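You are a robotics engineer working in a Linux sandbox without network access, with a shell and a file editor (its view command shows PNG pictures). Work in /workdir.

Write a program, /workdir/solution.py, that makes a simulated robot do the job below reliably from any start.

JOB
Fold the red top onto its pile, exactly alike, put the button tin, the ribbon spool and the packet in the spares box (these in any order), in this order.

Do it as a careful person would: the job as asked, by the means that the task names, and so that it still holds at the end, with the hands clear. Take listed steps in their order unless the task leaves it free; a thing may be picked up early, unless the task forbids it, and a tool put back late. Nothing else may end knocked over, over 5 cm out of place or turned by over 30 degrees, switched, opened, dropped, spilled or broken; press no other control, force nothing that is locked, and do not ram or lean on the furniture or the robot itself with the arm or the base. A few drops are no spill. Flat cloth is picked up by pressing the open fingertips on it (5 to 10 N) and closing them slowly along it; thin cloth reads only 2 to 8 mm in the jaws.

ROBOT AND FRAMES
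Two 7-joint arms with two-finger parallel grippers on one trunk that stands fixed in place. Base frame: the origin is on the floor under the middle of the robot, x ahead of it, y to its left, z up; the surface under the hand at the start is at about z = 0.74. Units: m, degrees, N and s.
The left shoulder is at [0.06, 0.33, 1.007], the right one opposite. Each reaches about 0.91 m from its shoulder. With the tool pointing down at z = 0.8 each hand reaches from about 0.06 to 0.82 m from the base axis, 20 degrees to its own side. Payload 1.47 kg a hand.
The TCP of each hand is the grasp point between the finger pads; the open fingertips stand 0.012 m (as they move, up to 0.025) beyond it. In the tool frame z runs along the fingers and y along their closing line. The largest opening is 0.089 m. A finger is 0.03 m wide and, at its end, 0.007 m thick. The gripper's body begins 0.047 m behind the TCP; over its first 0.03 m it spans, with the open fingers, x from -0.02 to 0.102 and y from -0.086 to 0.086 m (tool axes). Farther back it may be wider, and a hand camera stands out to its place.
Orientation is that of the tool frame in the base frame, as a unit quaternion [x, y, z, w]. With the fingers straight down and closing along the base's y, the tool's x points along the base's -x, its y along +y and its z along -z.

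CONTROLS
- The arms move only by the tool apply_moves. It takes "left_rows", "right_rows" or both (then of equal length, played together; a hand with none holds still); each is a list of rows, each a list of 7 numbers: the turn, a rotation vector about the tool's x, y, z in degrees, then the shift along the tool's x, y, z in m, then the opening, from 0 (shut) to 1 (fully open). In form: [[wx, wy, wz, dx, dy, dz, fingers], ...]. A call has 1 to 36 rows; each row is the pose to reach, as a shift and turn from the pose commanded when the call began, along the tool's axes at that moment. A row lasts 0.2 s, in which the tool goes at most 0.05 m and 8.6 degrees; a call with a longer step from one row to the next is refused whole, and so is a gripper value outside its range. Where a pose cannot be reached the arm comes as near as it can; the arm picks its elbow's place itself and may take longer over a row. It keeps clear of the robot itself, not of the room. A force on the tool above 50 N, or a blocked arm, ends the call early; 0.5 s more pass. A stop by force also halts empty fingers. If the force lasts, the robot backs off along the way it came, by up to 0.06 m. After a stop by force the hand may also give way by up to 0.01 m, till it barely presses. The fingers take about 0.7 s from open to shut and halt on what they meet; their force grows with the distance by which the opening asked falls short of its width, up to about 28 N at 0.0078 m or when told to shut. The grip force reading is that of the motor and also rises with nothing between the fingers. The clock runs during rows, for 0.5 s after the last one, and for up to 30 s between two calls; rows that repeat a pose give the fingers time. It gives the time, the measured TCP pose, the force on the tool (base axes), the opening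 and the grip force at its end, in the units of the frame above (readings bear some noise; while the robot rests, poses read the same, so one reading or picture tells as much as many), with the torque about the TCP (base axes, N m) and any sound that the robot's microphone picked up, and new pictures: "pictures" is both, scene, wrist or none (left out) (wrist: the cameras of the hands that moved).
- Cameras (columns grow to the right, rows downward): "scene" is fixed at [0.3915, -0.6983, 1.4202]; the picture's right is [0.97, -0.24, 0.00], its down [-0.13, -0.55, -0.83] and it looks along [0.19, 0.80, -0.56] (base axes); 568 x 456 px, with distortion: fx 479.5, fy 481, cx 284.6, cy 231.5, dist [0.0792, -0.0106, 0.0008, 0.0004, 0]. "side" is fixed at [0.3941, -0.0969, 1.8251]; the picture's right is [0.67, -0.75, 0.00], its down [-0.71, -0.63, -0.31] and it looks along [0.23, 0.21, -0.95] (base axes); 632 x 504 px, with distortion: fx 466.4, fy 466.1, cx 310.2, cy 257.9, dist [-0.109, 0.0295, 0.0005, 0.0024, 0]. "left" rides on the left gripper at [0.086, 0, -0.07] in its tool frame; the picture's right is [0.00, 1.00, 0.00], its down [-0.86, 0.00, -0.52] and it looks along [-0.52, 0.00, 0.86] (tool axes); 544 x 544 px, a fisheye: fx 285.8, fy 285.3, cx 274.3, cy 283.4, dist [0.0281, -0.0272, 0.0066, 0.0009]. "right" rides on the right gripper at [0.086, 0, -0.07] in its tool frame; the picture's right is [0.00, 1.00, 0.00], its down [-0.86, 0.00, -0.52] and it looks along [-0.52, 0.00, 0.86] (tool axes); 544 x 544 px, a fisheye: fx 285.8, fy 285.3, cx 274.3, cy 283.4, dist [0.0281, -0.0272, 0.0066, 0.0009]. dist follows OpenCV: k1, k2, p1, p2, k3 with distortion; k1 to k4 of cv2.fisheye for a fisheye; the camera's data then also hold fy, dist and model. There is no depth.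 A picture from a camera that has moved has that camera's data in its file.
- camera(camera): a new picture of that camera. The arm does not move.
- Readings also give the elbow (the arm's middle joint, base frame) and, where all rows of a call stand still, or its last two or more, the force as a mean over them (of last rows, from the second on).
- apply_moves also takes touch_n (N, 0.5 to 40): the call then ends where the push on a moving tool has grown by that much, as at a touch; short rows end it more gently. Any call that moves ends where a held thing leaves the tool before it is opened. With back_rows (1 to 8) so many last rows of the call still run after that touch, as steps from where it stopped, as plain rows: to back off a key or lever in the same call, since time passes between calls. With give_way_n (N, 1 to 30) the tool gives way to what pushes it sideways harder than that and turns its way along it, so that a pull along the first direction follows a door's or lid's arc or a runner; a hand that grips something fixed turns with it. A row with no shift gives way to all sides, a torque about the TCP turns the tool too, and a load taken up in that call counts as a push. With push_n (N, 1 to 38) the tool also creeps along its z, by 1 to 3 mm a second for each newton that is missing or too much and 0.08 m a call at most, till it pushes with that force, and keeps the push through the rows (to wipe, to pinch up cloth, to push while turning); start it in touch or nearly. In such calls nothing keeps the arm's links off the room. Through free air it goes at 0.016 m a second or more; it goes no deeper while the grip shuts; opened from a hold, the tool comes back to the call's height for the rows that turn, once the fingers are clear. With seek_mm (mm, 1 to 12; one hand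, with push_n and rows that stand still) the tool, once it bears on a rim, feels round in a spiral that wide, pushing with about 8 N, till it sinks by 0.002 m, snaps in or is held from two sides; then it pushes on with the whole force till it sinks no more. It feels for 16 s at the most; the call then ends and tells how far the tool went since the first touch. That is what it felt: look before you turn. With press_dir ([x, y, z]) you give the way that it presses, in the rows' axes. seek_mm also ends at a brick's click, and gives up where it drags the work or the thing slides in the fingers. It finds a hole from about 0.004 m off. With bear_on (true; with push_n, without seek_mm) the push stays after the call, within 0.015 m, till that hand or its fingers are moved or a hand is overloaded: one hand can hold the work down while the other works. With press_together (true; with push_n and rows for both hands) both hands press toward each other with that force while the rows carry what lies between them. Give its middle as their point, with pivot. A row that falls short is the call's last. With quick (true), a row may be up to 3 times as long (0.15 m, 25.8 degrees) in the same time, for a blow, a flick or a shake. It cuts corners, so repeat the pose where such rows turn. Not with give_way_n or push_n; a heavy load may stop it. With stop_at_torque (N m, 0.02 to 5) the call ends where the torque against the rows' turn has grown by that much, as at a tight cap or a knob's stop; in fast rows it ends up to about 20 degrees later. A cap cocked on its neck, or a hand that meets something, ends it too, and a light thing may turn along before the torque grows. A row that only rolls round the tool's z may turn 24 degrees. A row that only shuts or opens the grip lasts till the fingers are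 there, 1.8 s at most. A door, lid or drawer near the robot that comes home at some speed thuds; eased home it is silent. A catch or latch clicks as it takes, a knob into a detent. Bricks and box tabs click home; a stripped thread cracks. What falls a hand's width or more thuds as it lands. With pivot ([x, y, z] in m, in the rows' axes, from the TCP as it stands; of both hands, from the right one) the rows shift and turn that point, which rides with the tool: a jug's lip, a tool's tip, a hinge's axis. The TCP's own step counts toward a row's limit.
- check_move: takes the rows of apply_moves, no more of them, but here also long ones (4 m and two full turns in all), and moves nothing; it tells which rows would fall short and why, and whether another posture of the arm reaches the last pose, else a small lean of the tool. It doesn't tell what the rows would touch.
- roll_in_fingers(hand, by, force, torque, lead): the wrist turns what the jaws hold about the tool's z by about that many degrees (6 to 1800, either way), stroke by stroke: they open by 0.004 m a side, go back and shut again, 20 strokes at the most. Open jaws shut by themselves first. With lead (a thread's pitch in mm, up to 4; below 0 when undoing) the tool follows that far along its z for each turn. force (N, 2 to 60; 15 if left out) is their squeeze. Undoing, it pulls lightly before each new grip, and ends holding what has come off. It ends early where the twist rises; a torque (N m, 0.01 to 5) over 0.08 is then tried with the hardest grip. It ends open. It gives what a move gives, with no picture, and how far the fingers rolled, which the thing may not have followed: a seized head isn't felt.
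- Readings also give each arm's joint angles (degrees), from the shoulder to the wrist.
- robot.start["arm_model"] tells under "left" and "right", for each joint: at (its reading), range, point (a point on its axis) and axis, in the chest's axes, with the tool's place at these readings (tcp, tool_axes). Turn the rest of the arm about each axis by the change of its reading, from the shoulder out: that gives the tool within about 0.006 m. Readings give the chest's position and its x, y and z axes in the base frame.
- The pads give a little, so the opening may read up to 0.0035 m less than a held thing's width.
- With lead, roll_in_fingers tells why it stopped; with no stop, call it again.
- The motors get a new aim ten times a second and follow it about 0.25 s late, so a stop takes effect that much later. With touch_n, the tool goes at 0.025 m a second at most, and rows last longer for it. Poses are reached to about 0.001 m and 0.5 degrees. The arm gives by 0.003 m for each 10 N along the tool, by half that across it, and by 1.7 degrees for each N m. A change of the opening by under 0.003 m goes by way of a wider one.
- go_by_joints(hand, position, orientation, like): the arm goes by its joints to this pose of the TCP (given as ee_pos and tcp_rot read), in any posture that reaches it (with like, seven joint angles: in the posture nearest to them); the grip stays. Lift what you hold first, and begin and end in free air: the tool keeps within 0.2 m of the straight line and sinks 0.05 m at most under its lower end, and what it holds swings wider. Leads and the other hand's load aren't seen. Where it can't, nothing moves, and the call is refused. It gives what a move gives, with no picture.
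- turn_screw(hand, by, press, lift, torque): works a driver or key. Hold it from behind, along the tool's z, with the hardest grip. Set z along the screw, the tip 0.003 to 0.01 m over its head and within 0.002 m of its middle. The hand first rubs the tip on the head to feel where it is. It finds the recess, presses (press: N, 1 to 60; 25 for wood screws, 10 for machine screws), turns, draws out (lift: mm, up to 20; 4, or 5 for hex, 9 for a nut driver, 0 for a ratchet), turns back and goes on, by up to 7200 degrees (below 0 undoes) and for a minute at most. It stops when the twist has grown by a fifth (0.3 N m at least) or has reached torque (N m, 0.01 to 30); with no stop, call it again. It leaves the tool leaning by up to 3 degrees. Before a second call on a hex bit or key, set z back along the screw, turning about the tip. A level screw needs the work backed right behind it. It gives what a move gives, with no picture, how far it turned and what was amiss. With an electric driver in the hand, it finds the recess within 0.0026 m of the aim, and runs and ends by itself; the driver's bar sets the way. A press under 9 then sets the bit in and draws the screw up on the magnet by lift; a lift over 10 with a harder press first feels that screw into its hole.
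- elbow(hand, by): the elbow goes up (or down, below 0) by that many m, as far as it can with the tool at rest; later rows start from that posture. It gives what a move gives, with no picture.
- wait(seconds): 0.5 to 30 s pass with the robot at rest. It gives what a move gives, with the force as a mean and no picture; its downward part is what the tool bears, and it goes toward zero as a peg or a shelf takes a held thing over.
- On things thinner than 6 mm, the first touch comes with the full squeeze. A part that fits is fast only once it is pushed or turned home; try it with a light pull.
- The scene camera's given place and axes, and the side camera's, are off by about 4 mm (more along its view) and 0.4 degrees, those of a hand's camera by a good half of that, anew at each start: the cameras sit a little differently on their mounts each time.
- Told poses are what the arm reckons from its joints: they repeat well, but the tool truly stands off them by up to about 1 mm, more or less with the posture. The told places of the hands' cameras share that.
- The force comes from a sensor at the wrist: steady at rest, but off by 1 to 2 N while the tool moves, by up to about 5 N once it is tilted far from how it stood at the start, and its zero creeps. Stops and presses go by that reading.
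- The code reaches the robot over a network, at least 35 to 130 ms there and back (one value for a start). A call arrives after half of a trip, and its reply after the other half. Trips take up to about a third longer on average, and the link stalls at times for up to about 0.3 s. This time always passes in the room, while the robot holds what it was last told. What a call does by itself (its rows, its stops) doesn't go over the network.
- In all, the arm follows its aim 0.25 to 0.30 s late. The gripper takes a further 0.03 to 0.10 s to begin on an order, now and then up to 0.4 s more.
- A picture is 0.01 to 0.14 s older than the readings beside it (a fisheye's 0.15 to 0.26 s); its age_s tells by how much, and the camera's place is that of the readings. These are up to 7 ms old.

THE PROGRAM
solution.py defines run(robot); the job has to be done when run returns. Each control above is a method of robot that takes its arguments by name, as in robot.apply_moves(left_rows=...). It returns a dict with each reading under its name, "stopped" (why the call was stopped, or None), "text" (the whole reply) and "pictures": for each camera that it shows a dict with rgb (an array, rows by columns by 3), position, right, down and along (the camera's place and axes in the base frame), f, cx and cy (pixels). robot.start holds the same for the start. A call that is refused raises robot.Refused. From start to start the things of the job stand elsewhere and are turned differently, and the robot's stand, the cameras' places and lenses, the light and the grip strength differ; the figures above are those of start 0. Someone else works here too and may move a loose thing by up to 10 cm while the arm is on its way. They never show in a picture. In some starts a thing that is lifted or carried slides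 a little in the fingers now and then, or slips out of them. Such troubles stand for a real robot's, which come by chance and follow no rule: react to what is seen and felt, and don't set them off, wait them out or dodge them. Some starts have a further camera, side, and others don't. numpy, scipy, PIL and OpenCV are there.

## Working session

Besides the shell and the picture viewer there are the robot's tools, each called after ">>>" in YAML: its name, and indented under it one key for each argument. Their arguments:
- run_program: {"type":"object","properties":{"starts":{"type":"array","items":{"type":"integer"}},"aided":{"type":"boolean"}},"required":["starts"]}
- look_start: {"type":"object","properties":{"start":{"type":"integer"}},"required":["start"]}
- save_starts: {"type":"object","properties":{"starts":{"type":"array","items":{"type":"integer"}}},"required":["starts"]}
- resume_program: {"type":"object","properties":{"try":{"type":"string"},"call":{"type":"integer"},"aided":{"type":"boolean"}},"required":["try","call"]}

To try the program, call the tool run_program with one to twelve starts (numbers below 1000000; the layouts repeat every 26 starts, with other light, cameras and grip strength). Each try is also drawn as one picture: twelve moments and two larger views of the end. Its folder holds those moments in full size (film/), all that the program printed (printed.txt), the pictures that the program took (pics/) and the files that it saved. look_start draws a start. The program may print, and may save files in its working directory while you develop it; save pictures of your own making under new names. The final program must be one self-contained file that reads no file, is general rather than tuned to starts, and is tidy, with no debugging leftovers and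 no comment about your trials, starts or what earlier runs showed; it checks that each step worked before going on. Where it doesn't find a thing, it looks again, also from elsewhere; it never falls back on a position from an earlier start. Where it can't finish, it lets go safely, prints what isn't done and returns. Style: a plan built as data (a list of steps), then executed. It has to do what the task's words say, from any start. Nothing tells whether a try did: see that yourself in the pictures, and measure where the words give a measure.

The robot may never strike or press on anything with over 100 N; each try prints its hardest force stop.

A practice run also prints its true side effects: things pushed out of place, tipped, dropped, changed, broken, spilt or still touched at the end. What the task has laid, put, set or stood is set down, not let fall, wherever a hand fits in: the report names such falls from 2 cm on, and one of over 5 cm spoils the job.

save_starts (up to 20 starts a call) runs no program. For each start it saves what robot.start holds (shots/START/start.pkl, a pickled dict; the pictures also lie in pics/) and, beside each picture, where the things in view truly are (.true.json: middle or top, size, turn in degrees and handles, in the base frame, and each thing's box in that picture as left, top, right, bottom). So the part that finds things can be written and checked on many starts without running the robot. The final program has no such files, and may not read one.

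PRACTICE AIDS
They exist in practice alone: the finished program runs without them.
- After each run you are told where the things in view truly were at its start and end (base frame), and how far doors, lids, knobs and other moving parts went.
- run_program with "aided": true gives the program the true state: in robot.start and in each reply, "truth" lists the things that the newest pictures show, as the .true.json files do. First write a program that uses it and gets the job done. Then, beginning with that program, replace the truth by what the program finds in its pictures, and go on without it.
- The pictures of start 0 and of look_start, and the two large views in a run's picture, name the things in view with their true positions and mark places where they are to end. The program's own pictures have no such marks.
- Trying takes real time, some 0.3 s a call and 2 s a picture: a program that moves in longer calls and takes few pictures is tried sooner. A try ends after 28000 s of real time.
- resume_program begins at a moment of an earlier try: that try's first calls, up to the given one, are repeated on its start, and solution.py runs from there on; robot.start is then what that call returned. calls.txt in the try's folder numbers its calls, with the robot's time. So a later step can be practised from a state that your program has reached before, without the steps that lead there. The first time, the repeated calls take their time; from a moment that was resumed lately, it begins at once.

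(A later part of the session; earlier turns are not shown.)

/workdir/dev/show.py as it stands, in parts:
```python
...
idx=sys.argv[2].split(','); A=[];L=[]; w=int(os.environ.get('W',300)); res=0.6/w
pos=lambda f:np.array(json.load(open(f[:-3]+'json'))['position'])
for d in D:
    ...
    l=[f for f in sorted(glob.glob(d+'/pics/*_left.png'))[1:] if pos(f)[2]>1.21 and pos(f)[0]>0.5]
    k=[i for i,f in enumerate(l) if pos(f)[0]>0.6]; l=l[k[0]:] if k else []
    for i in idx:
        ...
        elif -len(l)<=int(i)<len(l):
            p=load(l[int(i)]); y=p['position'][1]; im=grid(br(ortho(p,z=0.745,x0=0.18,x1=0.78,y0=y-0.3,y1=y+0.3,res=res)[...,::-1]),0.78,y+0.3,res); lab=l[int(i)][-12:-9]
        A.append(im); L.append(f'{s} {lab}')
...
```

>>> run_program:
  starts: [28,29,30,31,32,36,37,38,40,41,45,50]
  aided: true

```text
start 28: the program ran to its end; ended at 73 s after 37 calls; force stops 0; side effects: none; picture: runs/020_start28/film.png
truly, at the start (base frame, m): red top middle [0.399, 0.162, 0.772], its own corners (two of the hem, then the upper outer ends) [[0.384, 0.084, 0.741], [0.393, 0.156, 0.741], [0.506, 0.186, 0.741], [0.311, 0.128, 0.741]], the middle of its top edge [0.441, 0.238, 0.745], 20% lying open; button tin middle [0.512, -0.096, 0.756], turned 56.0 degrees; spares box top [0.61, -0.34, 0.753], turned -90.0 degrees; ribbon spool middle [0.675, -0.186, 0.761], turned -38.0 degrees; packet middle [0.596, -0.166, 0.759], turned -106.0 degrees; folded red top middle [0.353, -0.352, 0.801], turned -92.0 degrees; folded red top middle [0.359, -0.347, 0.78], turned -90.0 degrees; folded red top middle [0.353, -0.356, 0.759], turned -93.0 degrees; order board middle [0.353, -0.351, 0.744], turned -92.0 degrees
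truly, at the end (base frame, m): red top middle [0.649, 0.209, 0.749], its own corners (two of the hem, then the upper outer ends) [[0.763, 0.351, 0.747], [0.76, 0.069, 0.754], [0.584, -0.001, 0.758], [0.538, 0.441, 0.761]], the middle of its top edge [0.532, 0.224, 0.742], 66% lying open; button tin middle [0.512, -0.096, 0.756], turned 56.0 degrees; spares box top [0.61, -0.34, 0.753], turned -90.0 degrees; ribbon spool middle [0.675, -0.186, 0.761], turned -38.0 degrees; packet middle [0.596, -0.166, 0.759], turned -106.0 degrees; folded red top middle [0.353, -0.352, 0.801], turned -92.0 degrees; folded red top middle [0.359, -0.347, 0.78], turned -90.0 degrees; folded red top middle [0.353, -0.356, 0.759], turned -93.0 degrees; order board middle [0.353, -0.351, 0.744], turned -92.0 degrees; spares box middle [0.61, -0.34, 0.766], turned -90.0 degrees; spares board middle [0.61, -0.26, 0.744], turned -90.0 degrees

start 29: the program ran to its end; ended at 67 s after 34 calls; force stops 0; side effects: none; picture: runs/020_start29/film.png
truly, at the start (base frame, m): red top middle [0.403, 0.052, 0.772], its own corners (two of the hem, then the upper outer ends) [[0.409, -0.027, 0.741], [0.399, 0.045, 0.741], [0.5, 0.103, 0.741], [0.327, -0.005, 0.741]], the middle of its top edge [0.423, 0.136, 0.745], 21% lying open; button tin middle [0.667, -0.219, 0.759], turned -37.0 degrees; spares box top [0.61, -0.34, 0.753], turned -90.0 degrees; ribbon spool middle [0.515, -0.117, 0.758], turned 86.0 degrees; packet middle [0.58, -0.212, 0.759], turned -164.0 degrees; folded red top middle [0.368, -0.356, 0.801], turned -90.0 degrees; folded red top middle [0.375, -0.351, 0.78], turned -89.0 degrees; folded red top middle [0.368, -0.359, 0.759], turned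 -92.0 degrees; order board middle [0.368, -0.356, 0.744], turned -90.0 degrees
truly, at the end (base frame, m): red top middle [0.635, 0.23, 0.745], its own corners (two of the hem, then the upper outer ends) [[0.757, 0.385, 0.747], [0.76, 0.097, 0.759], [0.558, 0.011, 0.753], [0.531, 0.459, 0.762]], the middle of its top edge [0.452, 0.231, 0.742], 82% lying open; button tin middle [0.667, -0.219, 0.759], turned -37.0 degrees; spares box top [0.61, -0.34, 0.753], turned -90.0 degrees; ribbon spool middle [0.515, -0.117, 0.758], turned 86.0 degrees; packet middle [0.58, -0.212, 0.759], turned -164.0 degrees; folded red top middle [0.368, -0.356, 0.801], turned -90.0 degrees; folded red top middle [0.375, -0.351, 0.78], turned -89.0 degrees; folded red top middle [0.368, -0.359, 0.759], turned -92.0 degrees; order board middle [0.368, -0.356, 0.744], turned -90.0 degrees; spares box middle [0.61, -0.34, 0.766], turned -90.0 degrees; spares board middle [0.61, -0.26, 0.744], turned -90.0 degrees

start 30: the program ran to its end; ended at 68 s after 36 calls; force stops 0; side effects: none; picture: runs/020_start30/film.png
truly, at the start (base frame, m): red top middle [0.48, -0.005, 0.772], its own corners (two of the hem, then the upper outer ends) [[0.484, -0.084, 0.741], [0.476, -0.012, 0.741], [0.578, 0.044, 0.741], [0.403, -0.06, 0.741]], the middle of its top edge [0.502, 0.079, 0.745], 21% lying open; button tin middle [0.6, -0.132, 0.75], turned -13.0 degrees; spares box top [0.655, -0.413, 0.753], turned 175.0 degrees; ribbon spool middle [0.701, -0.123, 0.752], turned -156.0 degrees; packet middle [0.667, -0.253, 0.759], turned 128.0 degrees; folded red top middle [0.365, -0.411, 0.801], turned -88.0 degrees; folded red top middle [0.373, -0.404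, 0.78], turned -87.0 degrees; folded red top middle [0.367, -0.412, 0.759], turned -90.0 degrees; order board middle [0.365, -0.41, 0.744], turned -88.0 degrees; spares board middle [0.61, -0.36, 0.744], turned -90.0 degrees; spares box middle [0.655, -0.413, 0.766], turned 175.0 degrees
truly, at the end (base frame, m): red top middle [0.702, 0.157, 0.744], its own corners (two of the hem, then the upper outer ends) [[0.847, 0.297, 0.75], [0.824, 0.002, 0.758], [0.599, -0.046, 0.753], [0.637, 0.378, 0.749]], the middle of its top edge [0.512, 0.175, 0.742], 83% lying open; button tin middle [0.6, -0.132, 0.75], turned -13.0 degrees; spares box top [0.655, -0.413, 0.753], turned 175.0 degrees; ribbon spool middle [0.701, -0.123, 0.752], turned -156.0 degrees; packet middle [0.667, -0.253, 0.759], turned 128.0 degrees; folded red top middle [0.365, -0.411, 0.801], turned -88.0 degrees; folded red top middle [0.373, -0.404, 0.78], turned -87.0 degrees; folded red top middle [0.367, -0.412, 0.759], turned -90.0 degrees; order board middle [0.365, -0.41, 0.744], turned -88.0 degrees; spares board middle [0.61, -0.36, 0.744], turned -90.0 degrees; spares box middle [0.655, -0.413, 0.766], turned 175.0 degrees

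start 31: the program ran to its end; ended at 68 s after 35 calls; force stops 0; side effects: none; picture: runs/020_start31/film.png
truly, at the start (base frame, m): red top middle [0.401, 0.075, 0.772], its own corners (two of the hem, then the upper outer ends) [[0.414, -0.003, 0.741], [0.398, 0.068, 0.741], [0.495, 0.134, 0.741], [0.33, 0.013, 0.741]], the middle of its top edge [0.416, 0.161, 0.745], 21% lying open; button tin middle [0.549, -0.124, 0.758], turned -154.0 degrees; spares box top [0.628, -0.364, 0.753], turned -84.0 degrees; ribbon spool middle [0.599, -0.239, 0.761], turned -65.0 degrees; packet middle [0.743, -0.17, 0.75], turned 86.0 degrees; folded red top middle [0.351, -0.345, 0.801], turned -91.0 degrees; folded red top middle [0.357, -0.34, 0.78], turned -90.0 degrees; folded red top middle [0.351, -0.348, 0.759], turned -93.0 degrees; order board middle [0.351, -0.344, 0.744], turned -91.0 degrees; spares board middle [0.621, -0.285, 0.744], turned -84.0 degrees; spares box middle [0.628, -0.364, 0.766], turned -84.0 degrees
truly, at the end (base frame, m): red top middle [0.648, 0.227, 0.748], its own corners (two of the hem, then the upper outer ends) [[0.773, 0.37, 0.755], [0.772, 0.09, 0.751], [0.565, 0.02, 0.748], [0.562, 0.442, 0.749]], the middle of its top edge [0.521, 0.228, 0.742], 69% lying open; button tin middle [0.549, -0.124, 0.758], turned -154.0 degrees; spares box top [0.628, -0.364, 0.753], turned -84.0 degrees; ribbon spool middle [0.599, -0.239, 0.761], turned -65.0 degrees; packet middle [0.743, -0.17, 0.75], turned 86.0 degrees; folded red top middle [0.351, -0.345, 0.801], turned -91.0 degrees; folded red top middle [0.357, -0.34, 0.78], turned -90.0 degrees; folded red top middle [0.351, -0.348, 0.759], turned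 -93.0 degrees; order board middle [0.351, -0.344, 0.744], turned -91.0 degrees; spares box middle [0.628, -0.364, 0.766], turned -84.0 degrees; spares board middle [0.621, -0.285, 0.744], turned -84.0 degrees

start 32: the program ran to its end; ended at 74 s after 38 calls; force stops 0; side effects: none; picture: runs/020_start32/film.png
truly, at the start (base frame, m): red top middle [0.425, 0.044, 0.772], its own corners (two of the hem, then the upper outer ends) [[0.419, -0.035, 0.741], [0.421, 0.038, 0.741], [0.529, 0.08, 0.741], [0.342, 0.0, 0.741]], the middle of its top edge [0.458, 0.124, 0.745], 21% lying open; button tin middle [0.618, -0.281, 0.759], turned 31.0 degrees; spares box top [0.661, -0.4, 0.753], turned 88.0 degrees; ribbon spool middle [0.723, -0.142, 0.752], turned 128.0 degrees; packet middle [0.76, -0.267, 0.75], turned 53.0 degrees; folded red top middle [0.356, -0.426, 0.801], turned -89.0 degrees; folded red top middle [0.364, -0.419, 0.78], turned -88.0 degrees; folded red top middle [0.356, -0.428, 0.759], turned -90.0 degrees; order board middle [0.355, -0.425, 0.744], turned -89.0 degrees
truly, at the end (base frame, m): red top middle [0.61, 0.153, 0.747], its own corners (two of the hem, then the upper outer ends) [[0.765, 0.323, 0.76], [0.796, 0.031, 0.762], [0.577, -0.07, 0.743], [0.501, 0.371, 0.742]], the middle of its top edge [0.581, 0.151, 0.742], 66% lying open; button tin middle [0.618, -0.281, 0.759], turned 31.0 degrees; spares box top [0.661, -0.4, 0.753], turned 88.0 degrees; ribbon spool middle [0.723, -0.142, 0.752], turned 128.0 degrees; packet middle [0.76, -0.267, 0.75], turned 53.0 degrees; folded red top middle [0.356, -0.426, 0.801], turned -89.0 degrees; folded red top middle [0.364, -0.419, 0.78],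 turned -88.0 degrees; folded red top middle [0.356, -0.428, 0.759], turned -90.0 degrees; order board middle [0.355, -0.425, 0.744], turned -89.0 degrees; spares board middle [0.61, -0.36, 0.744], turned -90.0 degrees; spares box middle [0.661, -0.4, 0.766], turned 88.0 degrees

start 36: the program ran to its end; ended at 71 s after 33 calls; force stops 0; side effects: none; picture: runs/020_start36/film.png
truly, at the start (base frame, m): red top middle [0.393, 0.054, 0.772], its own corners (two of the hem, then the upper outer ends) [[0.41, -0.023, 0.741], [0.391, 0.047, 0.741], [0.483, 0.119, 0.741], [0.326, -0.012, 0.741]], the middle of its top edge [0.402, 0.141, 0.745], 21% lying open; button tin middle [0.755, -0.261, 0.75], turned 8.0 degrees; spares box top [0.604, -0.26, 0.753], turned 179.0 degrees; ribbon spool middle [0.753, -0.165, 0.752], turned -160.0 degrees; packet middle [0.58, -0.105, 0.759], turned -120.0 degrees; folded red top middle [0.357, -0.333, 0.801], turned -95.0 degrees; folded red top middle [0.363, -0.331, 0.78], turned -94.0 degrees; folded red top middle [0.356, -0.339, 0.759], turned -97.0 degrees; order board middle [0.357, -0.332, 0.744], turned -95.0 degrees
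truly, at the end (base frame, m): red top middle [0.606, 0.251, 0.749], its own corners (two of the hem, then the upper outer ends) [[0.793, 0.407, 0.755], [0.815, 0.118, 0.751], [0.535, 0.038, 0.748], [0.503, 0.451, 0.743]], the middle of its top edge [0.529, 0.246, 0.748], 69% lying open; button tin middle [0.755, -0.261, 0.75], turned 8.0 degrees; spares box top [0.604, -0.26, 0.753], turned 179.0 degrees; ribbon spool middle [0.753, -0.165, 0.752], turned -160.0 degrees; packet middle [0.58, -0.105, 0.759], turned -120.0 degrees; folded red top middle [0.357, -0.333, 0.801], turned -95.0 degrees; folded red top middle [0.363, -0.331, 0.78], turned -94.0 degrees; folded red top middle [0.356, -0.339, 0.759], turned -97.0 degrees; order board middle [0.357, -0.332, 0.744], turned -95.0 degrees; spares box middle [0.604, -0.26, 0.766], turned 179.0 degrees; spares board middle [0.613, -0.255, 0.744], turned -89.0 degrees

start 37: the program ran to its end; ended at 75 s after 36 calls; force stops 0; side effects: none; picture: runs/020_start37/film.png
truly, at the start (base frame, m): red top middle [0.49, 0.163, 0.772], its own corners (two of the hem, then the upper outer ends) [[0.486, 0.084, 0.741], [0.486, 0.157, 0.741], [0.594, 0.201, 0.741], [0.407, 0.117, 0.741]], the middle of its top edge [0.522, 0.244, 0.745], 20% lying open; button tin middle [0.698, -0.075, 0.757], turned -163.0 degrees; spares box top [0.74, -0.318, 0.753], turned -84.0 degrees; ribbon spool middle [0.752, -0.17, 0.761], turned 153.0 degrees; packet middle [0.625, -0.097, 0.757], turned 168.0 degrees
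truly, at the end (base frame, m): red top middle [0.714, 0.234, 0.746], its own corners (two of the hem, then the upper outer ends) [[0.865, 0.37, 0.75], [0.802, 0.097, 0.754], [0.593, 0.02, 0.744], [0.65, 0.462, 0.744]], the middle of its top edge [0.593, 0.229, 0.742], 74% lying open; button tin middle [0.698, -0.075, 0.757], turned -163.0 degrees; spares box top [0.74, -0.318, 0.753], turned -84.0 degrees; ribbon spool middle [0.752, -0.17, 0.761], turned 153.0 degrees; packet middle [0.625, -0.097, 0.757], turned 168.0 degrees; folded red top middle [0.468, -0.304, 0.801], turned -89.0 degrees; folded red top middle [0.476, -0.298, 0.78], turned -88.0 degrees; folded red top middle [0.468, -0.306, 0.759], turned -90.0 degrees; order board middle [0.467, -0.304, 0.744], turned -89.0 degrees; spares box middle [0.74, -0.318, 0.766], turned -84.0 degrees; spares board middle [0.732, -0.239, 0.744], turned -84.0 degrees

start 38: the program ran to its end; ended at 65 s after 29 calls; force stops 0; side effects: red top is still touched; picture: runs/020_start38/film.png
truly, at the start (base frame, m): red top middle [0.397, -0.05, 0.772], its own corners (two of the hem, then the upper outer ends) [[0.397, -0.13, 0.741], [0.393, -0.057, 0.741], [0.498, -0.007, 0.741], [0.317, -0.101, 0.741]], the middle of its top edge [0.424, 0.032, 0.745], 20% lying open; button tin middle [0.62, -0.125, 0.75], turned 67.0 degrees; spares box top [0.615, -0.456, 0.753], turned -98.0 degrees; ribbon spool middle [0.713, -0.136, 0.752], turned 157.0 degrees; packet middle [0.663, -0.331, 0.759], turned -99.0 degrees; folded red top middle [0.354, -0.428, 0.801], turned -91.0 degrees; folded red top middle [0.361, -0.423, 0.78], turned -90.0 degrees; folded red top middle [0.354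, -0.431, 0.759], turned -92.0 degrees; order board middle [0.354, -0.427, 0.744], turned -91.0 degrees
truly, at the end (base frame, m): red top middle [0.509, 0.217, 0.821], its own corners (two of the hem, then the upper outer ends) [[0.423, 0.26, 0.742], [0.462, 0.068, 0.742], [0.547, 0.225, 0.741], [0.487, 0.271, 0.918]], the middle of its top edge [0.499, 0.262, 0.783], 20% lying open; button tin middle [0.62, -0.125, 0.75], turned 67.0 degrees; spares box top [0.615, -0.456, 0.753], turned -98.0 degrees; ribbon spool middle [0.713, -0.136, 0.752], turned 157.0 degrees; packet middle [0.663, -0.331, 0.759], turned -99.0 degrees

start 40: the program ran to its end; ended at 70 s after 36 calls; force stops 0; side effects: none; picture: runs/020_start40/film.png
truly, at the start (base frame, m): red top middle [0.418, 0.098, 0.772], its own corners (two of the hem, then the upper outer ends) [[0.413, 0.019, 0.741], [0.414, 0.092, 0.741], [0.522, 0.135, 0.741], [0.335, 0.053, 0.741]], the middle of its top edge [0.45, 0.179, 0.745], 21% lying open; button tin middle [0.569, -0.209, 0.759], turned 163.0 degrees; spares box top [0.631, -0.403, 0.753], turned -89.0 degrees; ribbon spool middle [0.597, -0.077, 0.752], turned 104.0 degrees; packet middle [0.759, -0.215, 0.75], turned 28.0 degrees; folded red top middle [0.36, -0.397, 0.801], turned -85.0 degrees; folded red top middle [0.367, -0.387, 0.78], turned -84.0 degrees; folded red top middle [0.362, -0.395, 0.759], turned -86.0 degrees; order board middle [0.36, -0.396, 0.744], turned -85.0 degrees; spares board middle [0.629, -0.323, 0.744], turned -89.0 degrees; spares box middle [0.631, -0.403, 0.766], turned -89.0 degrees
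truly, at the end (base frame, m): red top middle [0.647, 0.167, 0.745], its own corners (two of the hem, then the upper outer ends) [[0.773, 0.311, 0.747], [0.766, 0.03, 0.754], [0.576, -0.04, 0.747], [0.554, 0.401, 0.766]], the middle of its top edge [0.461, 0.169, 0.742], 81% lying open; button tin middle [0.569, -0.209, 0.759], turned 163.0 degrees; spares box top [0.631, -0.403, 0.753], turned -89.0 degrees; ribbon spool middle [0.597, -0.077, 0.752], turned 104.0 degrees; packet middle [0.759, -0.215, 0.75], turned 28.0 degrees; folded red top middle [0.36, -0.397, 0.801], turned -85.0 degrees; folded red top middle [0.367, -0.387, 0.78], turned -84.0 degrees; folded red top middle [0.362, -0.395, 0.759], turned -86.0 degrees; order board middle [0.36, -0.396, 0.744], turned -85.0 degrees; spares board middle [0.629, -0.323, 0.744], turned -89.0 degrees; spares box middle [0.631, -0.403, 0.766], turned -89.0 degrees

start 41: the program ran to its end; ended at 71 s after 36 calls; force stops 0; side effects: none; picture: runs/020_start41/film.png
truly, at the start (base frame, m): red top middle [0.424, -0.046, 0.772], its own corners (two of the hem, then the upper outer ends) [[0.436, -0.124, 0.741], [0.421, -0.053, 0.741], [0.518, 0.012, 0.741], [0.353, -0.107, 0.741]], the middle of its top edge [0.439, 0.039, 0.745], 21% lying open; button tin middle [0.762, -0.271, 0.755], turned 85.0 degrees; spares box top [0.66, -0.44, 0.753], turned -90.0 degrees; ribbon spool middle [0.731, -0.153, 0.752], turned 163.0 degrees; packet middle [0.612, -0.211, 0.759], turned 99.0 degrees; folded red top middle [0.407, -0.38, 0.801], turned -96.0 degrees; folded red top middle [0.413, -0.379, 0.78], turned -95.0 degrees; folded red top middle [0.407, -0.387, 0.759],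 turned -97.0 degrees; order board middle [0.407, -0.379, 0.744], turned -96.0 degrees
truly, at the end (base frame, m): red top middle [0.602, 0.117, 0.748], its own corners (two of the hem, then the upper outer ends) [[0.787, 0.261, 0.757], [0.779, -0.042, 0.753], [0.536, -0.092, 0.744], [0.511, 0.35, 0.741]], the middle of its top edge [0.567, 0.126, 0.742], 69% lying open; button tin middle [0.762, -0.271, 0.755], turned 85.0 degrees; spares box top [0.66, -0.44, 0.753], turned -90.0 degrees; ribbon spool middle [0.731, -0.153, 0.752], turned 163.0 degrees; packet middle [0.612, -0.211, 0.759], turned 99.0 degrees; folded red top middle [0.407, -0.38, 0.801], turned -96.0 degrees; folded red top middle [0.413, -0.379, 0.78], turned -95.0 degrees; folded red top middle [0.407, -0.387, 0.759], turned -97.0 degrees; order board middle [0.407, -0.379, 0.744], turned -96.0 degrees; spares board middle [0.66, -0.36, 0.744], turned -90.0 degrees; spares box middle [0.66, -0.44, 0.766], turned -90.0 degrees

start 45: the program ran to its end; ended at 70 s after 36 calls; force stops 0; side effects: none; picture: runs/020_start45/film.png
truly, at the start (base frame, m): red top middle [0.398, 0.151, 0.772], its own corners (two of the hem, then the upper outer ends) [[0.375, 0.075, 0.741], [0.392, 0.146, 0.741], [0.508, 0.164, 0.741], [0.307, 0.126, 0.741]], the middle of its top edge [0.448, 0.222, 0.745], 20% lying open; button tin middle [0.665, -0.097, 0.759], turned -19.0 degrees; spares box top [0.612, -0.332, 0.753], turned -91.0 degrees; ribbon spool middle [0.763, -0.2, 0.752], turned -177.0 degrees; packet middle [0.648, -0.211, 0.759], turned -152.0 degrees; folded red top middle [0.366, -0.332, 0.801], turned -87.0 degrees; folded red top middle [0.373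, -0.324, 0.78], turned -86.0 degrees; folded red top middle [0.368, -0.333, 0.759], turned -89.0 degrees
truly, at the end (base frame, m): red top middle [0.632, 0.223, 0.746], its own corners (two of the hem, then the upper outer ends) [[0.74, 0.371, 0.748], [0.747, 0.092, 0.745], [0.55, 0.003, 0.748], [0.522, 0.443, 0.753]], the middle of its top edge [0.474, 0.227, 0.742], 74% lying open; button tin middle [0.665, -0.097, 0.759], turned -19.0 degrees; spares box top [0.612, -0.332, 0.753], turned -91.0 degrees; ribbon spool middle [0.763, -0.2, 0.752], turned -177.0 degrees; packet middle [0.648, -0.211, 0.759], turned -152.0 degrees; folded red top middle [0.366, -0.332, 0.801], turned -87.0 degrees; folded red top middle [0.373, -0.324, 0.78], turned -86.0 degrees; folded red top middle [0.368, -0.333, 0.759], turned -89.0 degrees; order board middle [0.365, -0.331, 0.744], turned -88.0 degrees; spares box middle [0.612, -0.332, 0.766], turned -91.0 degrees; spares board middle [0.613, -0.252, 0.744], turned -91.0 degrees

start 50: the program ran to its end; ended at 135 s after 61 calls; force stops 0; side effects: none; picture: runs/020_start50/film.png
truly, at the start (base frame, m): red top middle [0.377, 0.241, 0.772], its own corners (two of the hem, then the upper outer ends) [[0.348, 0.167, 0.741], [0.371, 0.236, 0.741], [0.487, 0.244, 0.741], [0.284, 0.223, 0.741]], the middle of its top edge [0.432, 0.307, 0.745], 20% lying open; button tin middle [0.742, -0.161, 0.75], turned 94.0 degrees; spares box top [0.61, -0.24, 0.753], turned -90.0 degrees; ribbon spool middle [0.632, -0.018, 0.761], turned 4.0 degrees; packet middle [0.526, -0.009, 0.759], turned 35.0 degrees; folded red top middle [0.357, -0.23, 0.801], turned -93.0 degrees; folded red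 top middle [0.363, -0.226, 0.78], turned -92.0 degrees; folded red top middle [0.357, -0.234, 0.759], turned -94.0 degrees
truly, at the end (base frame, m): red top middle [0.591, 0.272, 0.745], its own corners (two of the hem, then the upper outer ends) [[0.716, 0.41, 0.752], [0.724, 0.13, 0.753], [0.495, 0.047, 0.749], [0.521, 0.494, 0.753]], the middle of its top edge [0.399, 0.275, 0.742], 82% lying open; button tin middle [0.742, -0.161, 0.75], turned 94.0 degrees; spares box top [0.61, -0.24, 0.753], turned -90.0 degrees; ribbon spool middle [0.775, -0.258, 0.752], turned 3.0 degrees; packet middle [0.601, -0.103, 0.759], turned 36.0 degrees; folded red top middle [0.357, -0.23, 0.801], turned -93.0 degrees; folded red top middle [0.363, -0.226, 0.78], turned -92.0 degrees; folded red top middle [0.357, -0.234, 0.759], turned -94.0 degrees; order board middle [0.357, -0.229, 0.744], turned -93.0 degrees; spares box middle [0.61, -0.24, 0.766], turned -90.0 degrees; spares board middle [0.61, -0.16, 0.744], turned -90.0 degrees
```

```bash
cd /workdir/dev; sed -i 's/k=\[i for i,f in enumerate(l) if pos(f)\[0\]>0.6\]; l=l\[k\[0\]:\] if k else \[\]/k=[i for i,f in enumerate(l) if pos(f)[0]>0.6]; l=l[max(0,k[0]-int(os.environ.get("B",0))):] if k else l[-1:]/' show.py; sed -i 's/x0=0.18,x1=0.78,y0=y-0.3,y1=y+0.3,res=res)\[...,::-1\]),0.78/x0=X0,x1=X0+0.6,y0=y-0.3,y1=y+0.3,res=res)[...,::-1]),X0+0.6/; s/^pos=lambda/X0=float(os.environ.get("X0",0.18)); pos=lambda/' show.py; B=1 X0=0.25 W=300 python show.py 020 0,1; for s in 28 29 38 50; do cat ../runs/020_start$s/log.txt | cut -c1-260; done
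```

```text
28 {}
[pile] 15/23 [0.353, -0.349] 0.0 [0.218, 0.182] 0.8 0.903
[shut] 25/71 l:[0.319,0.141,0.748] y151 l[18,-10] Fz8 w3.6 j-86 r:[0.493,0.194,0.748] y114 l[-8,18] Fz5 w2.8 j17
   top [[0.382,0.085,0.741],[0.394,0.157,0.741],[0.497,0.188,0.74],[0.319,0.133,0.741]] neck [0.442, 0.238, 0.745] open 0.19 z 0.85
[taut] 31/151 l:[0.42,0.463,1.14] y60 l[0,0] Fz-1 w3.2 j-38 r:[0.42,-0.013,1.14] y220 l[0,0] Fz-0 w3.2 j30 0.238 5.3
[release] 36/203 l:[0.57,0.459,0.748] y60 l[0,0] Fz3 w3.2 j-83 r:[0.57,-0.009,0.748] y220 l[0,0] Fz1 w2.8 j21
[look] 46/233
   top [[0.293,0.364,0.742],[0.294,0.052,0.753],[0.567,0.003,0.743],[0.573,0.445,0.741]] neck [0.521, 0.231, 0.742] open 0.7 z 0.783
[flat] 46/233 [0.599, 0.217] 181.023 0.31 0.156
[shut] 55/267 l:[0.308,0.338,0.746] y181 l[-15,0] Fz6 w4.0 j-1 r:[0.312,0.089,0.746] y181 l[-15,0] Fz8 w3.6 j1
[dragged] 57/290 l:[0.163,0.335,0.755] y181 l[-28,0] Fz-0 w4.0 j-1 r:[0.167,0.085,0.755] y181 l[-28,0] Fz0 w3.6 j10 scene
   top [[0.147,0.334,0.754],[0.15,0.083,0.764],[0.463,0.003,0.743],[0.471,0.445,0.741]] neck [0.521, 0.221, 0.746] open 0.82 z 0.776
[release] 62/334 l:[0.777,0.346,0.748] y181 l[4,0] Fz6 w4.0 j-1 r:[0.781,0.096,0.748] y181 l[31,18] Fz9 w3.6 j-2
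[look] 71/361
   top [[0.763,0.351,0.747],[0.76,0.069,0.754],[0.584,-0.001,0.758],[0.538,0.441,0.761]] neck [0.532, 0.224, 0.742] open 0.66 z 0.776
[flat] 71/361 [0.509, 0.202] 1.981 0.309 0.157 0.223 0.25
Traceback (most recent call last):
  File "solution.py", line 850, in main
    J.spread(); J.turn_over(); J.fold_side(-1); J.fold_side(1); J.halve(); J.stack()
                ~~~~~~~~~~~^^
  File "solution.py", line 733, in turn_over
    raise Crumpled("the shoulders didn't open out")
<run_path>.Crumpled: the shoulders didn't open out

29 {'lay': [(0.2, 0.36), (0.2, 0.32), (0.28, 0.25), (0.41000000000000003, 0.11), (0.485, 0.035), (0.51, 0.008)]}
[pile] 13/21 [0.367, -0.354] 1.245 [0.216, 0.181] 0.804 0.837
[shut] 24/76 l:[0.331,0.005,0.747] y166 l[20,-5] Fz7 w3.5 j46 r:[0.484,0.099,0.748] y129 l[-13,16] Fz5 w3.5 j16
   top [[0.408,-0.027,0.741],[0.399,0.045,0.741],[0.485,0.099,0.749],[0.334,0.004,0.741]] neck [0.423, 0.136, 0.745] open 0.19 z 0.85
[taut] 30/147 l:[0.42,0.456,1.14] y60 l[0,0] Fz-0 w3.2 j-48 r:[0.42,-0.006,1.14] y220 l[0,0] Fz-0 w3.2 j25 0.231 4.5
[release] 34/197 l:[0.51,0.452,0.748] y60 l[0,0] Fz2 w3.2 j-119 r:[0.51,-0.002,0.748] y220 l[0,0] Fz3 w3.2 j19
[look] 43/224
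   top [[0.222,0.37,0.742],[0.229,0.06,0.753],[0.502,0.0,0.744],[0.511,0.458,0.741]] neck [0.451, 0.235, 0.742] open 0.71 z 0.774
[flat] 43/224 [0.532, 0.225] 182.885 0.307 0.156
[shut] 51/251 l:[0.243,0.336,0.746] y183 l[-15,-1] Fz8 w4.5 j1 r:[0.249,0.086,0.746] y182 l[-15,-1] Fz8 w3.2 j2
[dragged] 53/269 l:[0.162,0.331,0.755] y183 l[-28,-1] Fz0 w4.5 j1 r:[0.169,0.081,0.755] y183 l[-28,-1] Fz0 w3.2 j8 scene
   top [[0.143,0.334,0.752],[0.157,0.08,0.768],[0.46,0.004,0.743],[0.454,0.454,0.741]] neck [0.44, 0.23, 0.742] open 0.75 z 0.77
[release] 58/325 l:[0.771,0.362,0.748] y183 l[4,0] Fz6 w4.5 j0 r:[0.778,0.112,0.748] y183 l[32,20] Fz9 w2.9 j-3
[look] 66/361
   top [[0.757,0.385,0.747],[0.76,0.097,0.759],[0.558,0.011,0.753],[0.531,0.459,0.762]] neck [0.452, 0.231, 0.742] open 0.82 z 0.772
[flat] 66/361 [0.443, 0.236] -1.505 0.364 0.158 0.234 0.233
Traceback (most recent call last):
  File "solution.py", line 850, in main
    J.spread(); J.turn_over(); J.fold_side(-1); J.fold_side(1); J.halve(); J.stack()
                ~~~~~~~~~~~^^
  File "solution.py", line 733, in turn_over
    raise Crumpled("the shoulders didn't open out")
<run_path>.Crumpled: the shoulders didn't open out

38 {'abreast': 1, 'bite': 0.028, 'lay': [(0.23, 0.36), (0.23, 0.32), (0.31, 0.25), (0.44, 0.11), (0.535, 0.035), (0.56, 0.008)], 'apart': 0.11, 'drag': 0.05}
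[pile] 17/24 [0.355, -0.424] 0.0 [0.218, 0.184] 0.8 0.862
[shut] 28/73 l:[0.323,-0.087,0.747] y163 l[19,-6] Fz6 w3.1 j34 r:[0.481,-0.005,0.749] y126 l[-12,16] Fz5 w2.8 j15
   top [[0.396,-0.13,0.741],[0.393,-0.057,0.741],[0.488,-0.012,0.741],[0.322,-0.095,0.742]] neck [0.424, 0.032, 0.745] open 0.19 z 0.85
[taut] 33/144 l:[0.42,0.363,1.14] y60 l[0,0] Fz-0 w3.1 j-30 r:[0.42,-0.085,1.14] y220 l[0,0] Fz0 w3.1 j21 0.224 12.4
[release] 38/200 l:[0.56,0.359,0.748] y60 l[0,0] Fz2 w2.8 j-36 r:[0.56,-0.081,0.748] y220 l[0,0] Fz4 w3.1 j16
[look] 49/314
   top [[0.38,0.181,0.877],[0.452,0.071,0.742],[0.533,0.219,0.758],[0.43,0.18,1.062]] neck [0.447, 0.227, 0.926] open 0.13 z 1.145
[flat] 49/314 [0.445, 0.187] 148.63 0.412 0.082
[shut] 60/430 l:[0.528,0.267,0.751] y238 l[-6,-10] Fz7 w10.5 j-2 r:[0.408,0.081,0.746] y59 l[6,10] Fz6 w0.0 j-18
Traceback (most recent call last):
  File "solution.py", line 850, in main
    J.spread(); J.turn_over(); J.fold_side(-1); J.fold_side(1); J.halve(); J.stack()
                ~~~~~~~~~~~^^
  File "solution.py", line 724, in turn_over
    self.nip(nips)
    ~~~~~~~~^^^^^^
  File "solution.py", line 658, in nip
    raise Trouble("the fingers caught too little cloth")
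<run_path>.Trouble: the fingers caught too little cloth

50 {'lay': [(0.21000000000000002, 0.36), (0.21000000000000002, 0.32), (0.29000000000000004, 0.25), (0.42000000000000004, 0.11), (0.505, 0.035), (0.53, 0.008)], 'edge': 0.082}
[pile] 13/18 [0.361, -0.23] -2.045 [0.218, 0.182] 0.806 0.888
[find] 16/26
     tin 0.93 [ 7 -5] | pool 0.34 [ 4 -2] | cket 1.04 [ 5 -2]a1 |  box 0.81 [ 6 -5]a0
[over] 24/36 r:[0.531,-0.011,0.85] y216 l[0,0] Fz0 w60.8 j17 packet [0.0, -0.0]
    cket 1.29 [ 5 -2]a1
[gripped] 31/45 r:[0.53,-0.01,0.753] y216 l[0,0] Fz0 w34.3 j15 0.749
[carried] 33/48 r:[0.604,-0.102,0.8] y216 l[0,0] Fz-0 w34.3 j14
[down] 36/54 r:[0.604,-0.103,0.753] y216 l[0,0] Fz1 w34.3 j12 0.748
[find] 42/66
     tin 0.94 [ 5 -5] | pool 0.33 [ 5 -3] | cket 1.15 [ 4 -3]a0 |  box 0.83 [ 5 -4]a0
[over] 50/75 r:[0.637,-0.021,0.85] y208 l[0,0] Fz0 w69.8 j14 ribbon spool [-0.002, 0.0]
    pool 0.53 [ 3 -2]
[gripped] 58/84 r:[0.635,-0.02,0.752] y208 l[0,0] Fz0 w43.7 j12 0.749
[carried] 61/90 r:[0.776,-0.258,0.799] y208 l[0,0] Fz0 w43.7 j9
[down] 66/98 r:[0.777,-0.258,0.743] y208 l[0,0] Fz1 w43.7 j8 0.74
[find] 72/108
     tin 0.93 [ 4 -5] | pool 0.29 [ 4 -3] | cket 1.11 [ 5 -3]a0 |  box 0.84 [ 5 -4]a0
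[shut] 86/174 l:[0.305,0.222,0.748] y112 l[4,-9] Fz7 w4.7 j-28 r:[0.476,0.254,0.747] y105 l[-5,20] Fz6 w3.1 j19
   top [[0.349,0.166,0.741],[0.374,0.237,0.741],[0.479,0.247,0.74],[0.302,0.227,0.741]] neck [0.434, 0.309, 0.745] open 0.18 z 0.835
[taut] 92/256 l:[0.42,0.449,1.14] y60 l[0,0] Fz-0 w4.3 j-51 r:[0.42,0.001,1.14] y220 l[0,0] Fz0 w3.1 j33 0.224 13.9
[release] 96/318 l:[0.53,0.445,0.748] y60 l[0,0] Fz8 w4.3 j-109 r:[0.53,0.005,0.748] y220 l[0,0] Fz2 w3.1 j26
[look] 106/365
   top [[0.275,0.405,0.742],[0.284,0.097,0.75],[0.543,0.047,0.753],[0.52,0.472,0.753]] neck [0.431, 0.252, 0.742] open 0.64 z 0.784
[flat] 106/365 [0.561, 0.266] 182.28 0.287 0.155
[shut] 116/392 l:[0.29,0.381,0.746] y182 l[-15,-1] Fz5 w3.1 j-7 r:[0.3,0.133,0.746] y182 l[-15,0] Fz8 w3.9 j2
[dragged] 118/406 l:[0.16,0.375,0.755] y182 l[-28,-1] Fz0 w3.1 j-8 r:[0.17,0.125,0.755] y182 l[-28,-1] Fz1 w3.9 j10 scene
   top [[0.146,0.376,0.753],[0.159,0.124,0.758],[0.457,0.04,0.749],[0.436,0.458,0.764]] neck [0.341, 0.245, 0.742] open 0.64 z 0.778
[release] 124/430 l:[0.727,0.398,0.748] y182 l[0,0] Fz4 w3.1 j-4 r:[0.738,0.148,0.748] y182 l[26,18] Fz6 w3.9 j-1
[look] 133/456
   top [[0.716,0.41,0.752],[0.724,0.13,0.753],[0.495,0.047,0.749],[0.521,0.494,0.753]] neck [0.399, 0.275, 0.742] open 0.82 z 0.771
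[flat] 133/456 [0.393, 0.282] -2.969 0.378 0.155 0.239 0.228
Traceback (most recent call last):
  File "solution.py", line 850, in main
    J.spread(); J.turn_over(); J.fold_side(-1); J.fold_side(1); J.halve(); J.stack()
                ~~~~~~~~~~~^^
  File "solution.py", line 733, in turn_over
    raise Crumpled("the shoulders didn't open out")
<run_path>.Crumpled: the shoulders didn't open out
```

View /workdir/dev/a.png

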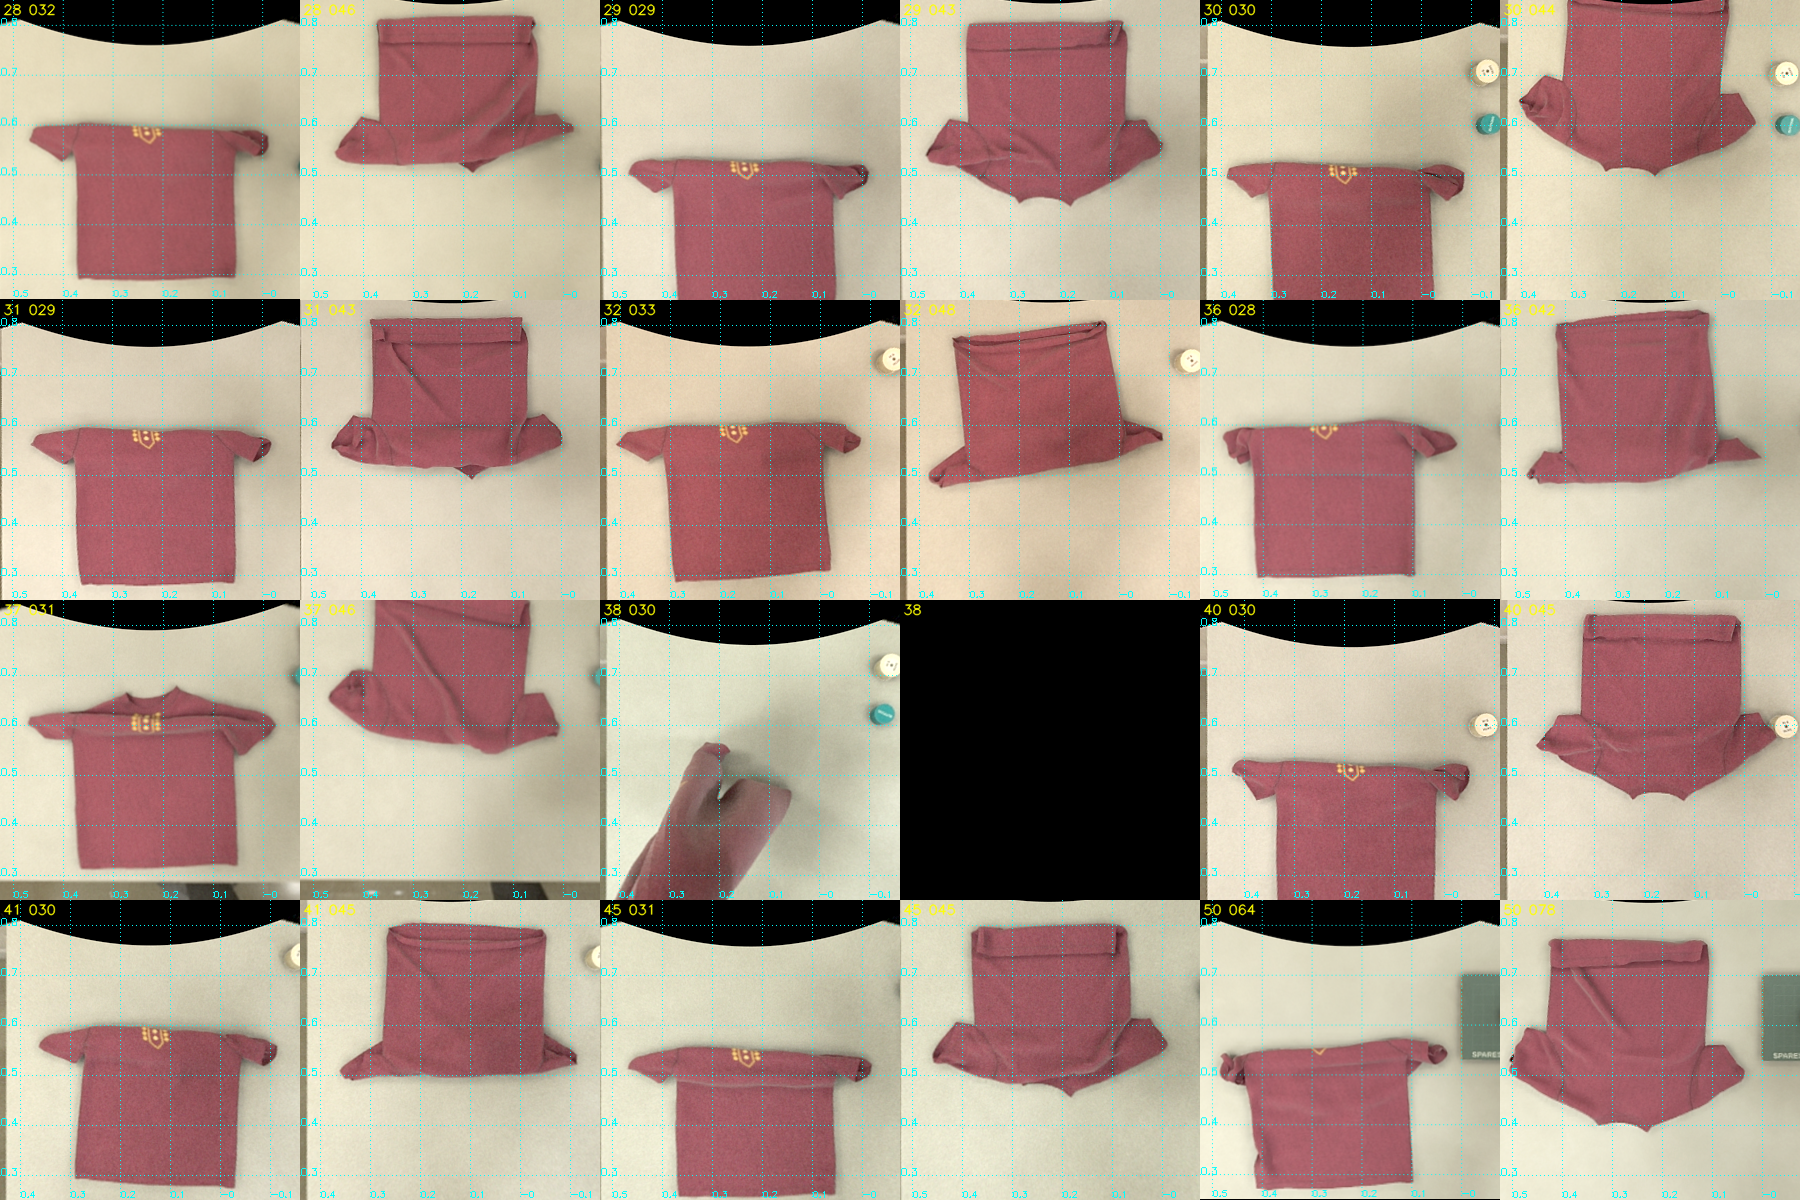

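```bash
cd /workdir/dev; ls old; sed -n '/def spread/,/def fold_in/p' old/c2_v2.py; cat old/e13.py; cat old/e14.py 2>/dev/null | head -60
```

```text
c1_base.py
c1b_things.py
c2_cloth.py
c2_v2.py
c3_spares.py
e1.py
e10.py
e11.py
e12.py
e13.py
e14.py
e2.py
e3.py
e4.py
e5.py
e6.py
e7.py
e8.py
e9.py
hook.py
x1.py
    def spread(self):
        """Hang the top between the hands by its sleeve ends and draw it down onto the table."""
        arms = self.arms
        near, far = heap_ends(self.cloth(arms.look("left", self.heap - (0.06, 0))))
        line, centre, hang = heading(far - near), (near + far) / 2, np.array([V['hang'], self.neck[1]])
        nips = {"left": Nip(near + turned((0.032, 0.013), line), unit(line + 225), line + 135, 20 * unit(line - 45)),
                "right": Nip(far + turned((-0.032, 0.01), line), unit(line + 8), line + 98, 20 * unit(line + 98))}
        yaws = {"left": 60, "right": 220}

        def both(middle, z, half, share=1.0):
            return {hand: reach(hand, middle + SIDE[hand] * half * unit(90 + (90 + line) * (1 - share)), TABLE + z,
                                (1 - share) * nip.yaw + share * yaws[hand], (1 - share) * nip.lean)
                    for hand, nip in nips.items()}

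        def pull():
            return (arms.force("right") - arms.force("left"))[1]

        arms.move({hand: reach(hand, nip.anchor + 0.03 * nip.outward + (0, 0.1 * SIDE[hand]), 0.95, nip.yaw, nip.lean, 0.5)
                   for hand, nip in nips.items()})
        self.nip(nips)
        arms.move(both(centre, 0.12, 0.11, 0.05), both(centre, 0.26, 0.15, 0.3), both((centre + hang) / 2, 0.38, 0.19, 0.75),
                  both(hang, 0.4, 0.214))
        slack = min(pull(), 2)
        for half in np.arange(0.224, 0.27, 0.007):
            arms.move(both(hang, 0.4, half))
            if pull() > slack + 2.5:
                break
        self.note("taut", half, pull(), "scene")
        arms.move(*[both(np.array([x, hang[1]]), z, half - 0.004) for x, z in V['lay']], speed=0.2)
        self.release({hand: unit(90 * side) for hand, side in SIDE.items()}, 0.005)

    def open_yoke(self):
        """The shoulders lie turned over on the back: sweep the hem over them to throw them open."""
        top = Flat(self.see(), 0.12)
        nips = {hand: Nip(farthest(top.patch, unit(top.angle + 40 * side)) - 0.016 * top.u - 0.028 * side * top.v,
                          side * top.v, 180 + top.angle, UPRIGHT) for hand, side in SIDE.items()}
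        hem = np.mean([nip.anchor[0] for nip in nips.values()])
        end = max(0.02, self.neck[0] + 0.405 - hem)

        def both(u, z):
            return {hand: reach(hand, nip.anchor + u * top.u, TABLE + z, nip.yaw, np.clip(V['leank'] * (u + V['lean0']), -V['leanmax'], 0) * top.u)
                    for hand, nip in nips.items()}

        self.nip(nips)
        self.arms.move(*[both(u, z) for u, z in V["peel"]], speed=0.745, quick=True)
        self.note("peeled", "scene")
        self.arms.move(both(-0.42, 0.24), both(-0.29, 0.28), both(end - 0.175, 0.175), both(end, 0.006), speed=0.2)
        self.release({hand: side * top.v for hand, side in SIDE.items()}, 0.005)
        top = self.flat = Flat(self.see())
        self.note("flat", top.origin, top.angle, top.length, top.half)
        if top.length < 0.38:
            raise Crumpled("the shoulders didn't open out")

    def fold_in(self, side, anchor, target, rise, sweep, over=0):

P0=[(-0.06,0.05),(-0.29,0.08),(-0.46,0.16)]
P1=[(-0.045,0.045),(-0.188,0.07),(-0.333,0.085),(-0.47,0.135)]
P2=[(-0.05,0.035),(-0.195,0.045),(-0.34,0.05),(-0.48,0.09)]
V.update(peel=P1,leank=60,lean0=0.1,leanmax=25,edge=0.088,down=-0.03,arc=0.72,sweep=0.012,over=0,seam=0.3,fold=0.2,gather=0.064,fspeed=0.22)
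VAR={29:dict(down=-0.02),45:dict(down=-0.035,peel=P2),31:dict(edge=0.093,down=-0.04,peel=P2),32:dict(down=-0.02,over=0.16),36:dict(down=0,over=0.2,peel=P2),28:dict(down=-0.015,seam=0.1,peel=P0),
 30:dict(down=-0.05,peel=P0),38:dict(arc=0.45),40:dict(arc=0.95,peel=P2),50:dict(fspeed=0.5),37:{},39:dict(sweep=0.0,edge=0.085)}
def attempt(f,*a):
    for i in range(4):
        try: return f(*a)
        except Trouble as e:
            log('TROUBLE',e); A=f.__self__.arms
            A.move({h:pose(grip=min(1,A.width(h)/JAW+0.15)) for h in HANDS},{'left':pose(),'rows':2}); A.rise(0.9)
def main(robot):
    s=which(robot); V.update(VAR[s]); log(s,VAR[s])
    A=Arms(robot); T=Table(A); J=Top(A,T)
    J.survey(); attempt(T.clear,J.needs)
    try:
        J.spread(); J.open_yoke(); J.fold_side(-1); J.fold_side(1); J.fold_seam(-1); J.fold_seam(1); J.halve(); J.stack()
    except Exception:
        log(traceback.format_exc()[-500:]); A.move({h:pose(grip=0.5) for h in HANDS}); A.rise(1.0)
    for t in T.spares: attempt(T.put_away,t.name)

LAYA=[(0.73,0.385),(0.73,0.35),(0.63,0.275),(0.52,0.16),(0.425,0.05),(0.40,0.008)]
def LAYB(zt,back): return [(0.40,0.38),(0.42,0.33),(0.52,0.23),(0.63,zt+0.02),(0.63,zt),(0.63-0.45*back,0.72*zt),(0.63-0.9*back,0.04),(0.63-back,0.008)]
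def shoulders(J,a,bite=0.022,peel=True,pitch=-15,end=0.245):
    A=J.arms; pic=A.look('left',J.neck+(0.29,0)); patch=J.cloth(pic); J.note('look'); pr=pattern(pic,patch,TABLE+0.01); mid=np.median(pr[:,1]) if len(pr)>30 else J.neck[1]
    xs=[patch[abs(patch[:,1]-mid-s*a)<0.003,0].max() for s in(-1,1)]; ang=-math.degrees(math.atan((xs[1]-xs[0])/(2*a))); J.note('edge',np.array(xs),mid,ang,len(pr))
    x=np.mean(xs)-bite; J.nip_end(np.array([x,mid]),ang,a,0.45,0.004,0.001); y=J.neck[1]
    up=[(x-0.07,0.1),(x-0.14,0.22),(x-0.14,0.38)] if peel else [(x+0.02,0.1),(x+0.02,0.3)]
    A.move(*[J.abreast(np.array([X,y]),TABLE+z,0,a) for X,z in up+[(0.58,0.45),(0.66,0.44)]],speed=0.2); J.note('hang','scene')
    A.move(*[J.abreast(np.array([X,y]),TABLE+z,0,a,pitch=p) for X,z,p in [(0.66,0.42,0),(0.565,0.35,0),(0.43,0.205,0),(end+0.05,0.05,pitch),(end,0.011,pitch)]],speed=0.2)
    J.release({h:unit(180) for h in HANDS},0.012)
def flaponly(J,a,z,op=0.5,past=0.0):
    A=J.arms; pic=A.look('left',J.neck+(0.29,0)); patch=J.cloth(pic); J.note('look'); top=Flat(patch,0.12); pr=pattern(pic,patch,TABLE+0.015)
    e=np.percentile((pr-top.origin)@top.u,99); mid=np.median((pr-top.origin)@top.v); edge=e+0.052-0.33*(a-0.055); J.note('edge',e,mid,edge,len(pr))
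    ang=top.angle; G=J.abreast(top.at(edge,mid),0.95,ang,a+0.05,op); A.move({'left':G['left']}); A.settle('right',G['right'])
    def at(u,h,grip,p=0):
        G=J.abreast(top.at(u,mid),TABLE+h,ang,a,grip,p)
        for S in G.values(): S[2]+=clearance(S)
        return G
    if z: A.move(at(edge-0.003,0.05,op),{**at(edge-0.003,z,op),'rows':3},{**at(edge-0.025,z,0),'rows':6}); J.note('shut')
    else: J.nip_end(top.at(edge-0.022,mid),ang,a,0.45,0.004,0.001)
    A.move(at(0.02,0.07,0),at(-0.05,0.08,0,-10),at(-edge-0.02,0.03,0,-25),at(-edge-0.04,0.008,0,-25),speed=0.12); J.note('over','scene')
    J.release({h:-top.u for h in HANDS},0.012)
VAR={28:(LAYB(0.13,0.10),shoulders,0.087),29:(LAYB(0.13,0.07),shoulders,0.11),30:(LAYB(0.145,0.13),shoulders,0.14),31:(LAYB(0.115,0.10),shoulders,0.175),
 32:(LAYB(0.13,0.04),shoulders,0.125,0.022,False),36:(LAYB(0.145,0.10),shoulders,0.075),50:(LAYB(0.13,0.10),shoulders,0.155,0.018,False,-30),45:(LAYB(0.13,0.13),shoulders,0.1,0.022,False),
 38:(LAYA,flaponly,0.08,0.005),39:(LAYA,flaponly,0.11,0.0045),40:(LAYA,flaponly,0.135,0.0055),37:(LAYA,flaponly,0.172,0)}
VAR[33]=VAR.pop(39); VAR[35]=VAR.pop(37)
def main(robot):
    s=which(robot); lay,f,*a=VAR[s]; V.update(lay=lay,hang=0.56 if lay is LAYA else 0.48); log(s,f.__name__,a)
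    A=Arms(robot); T=Table(A); J=Top(A,T)
    J.survey()
    if s==50: T.clear(J.needs)
    J.spread()
    try: f(J,*a)
    except Exception:
        log(traceback.format_exc()[-500:]); A.move({h:pose(grip=0.5) for h in HANDS})
    top=Flat(J.see()); J.note("flat",top.origin,top.angle,top.length,top.half)
```

```bash
cd /workdir/dev; W=225 python show.py 018 0,1,-2,E; cp a.png b.png
```

```text
(no output)
```

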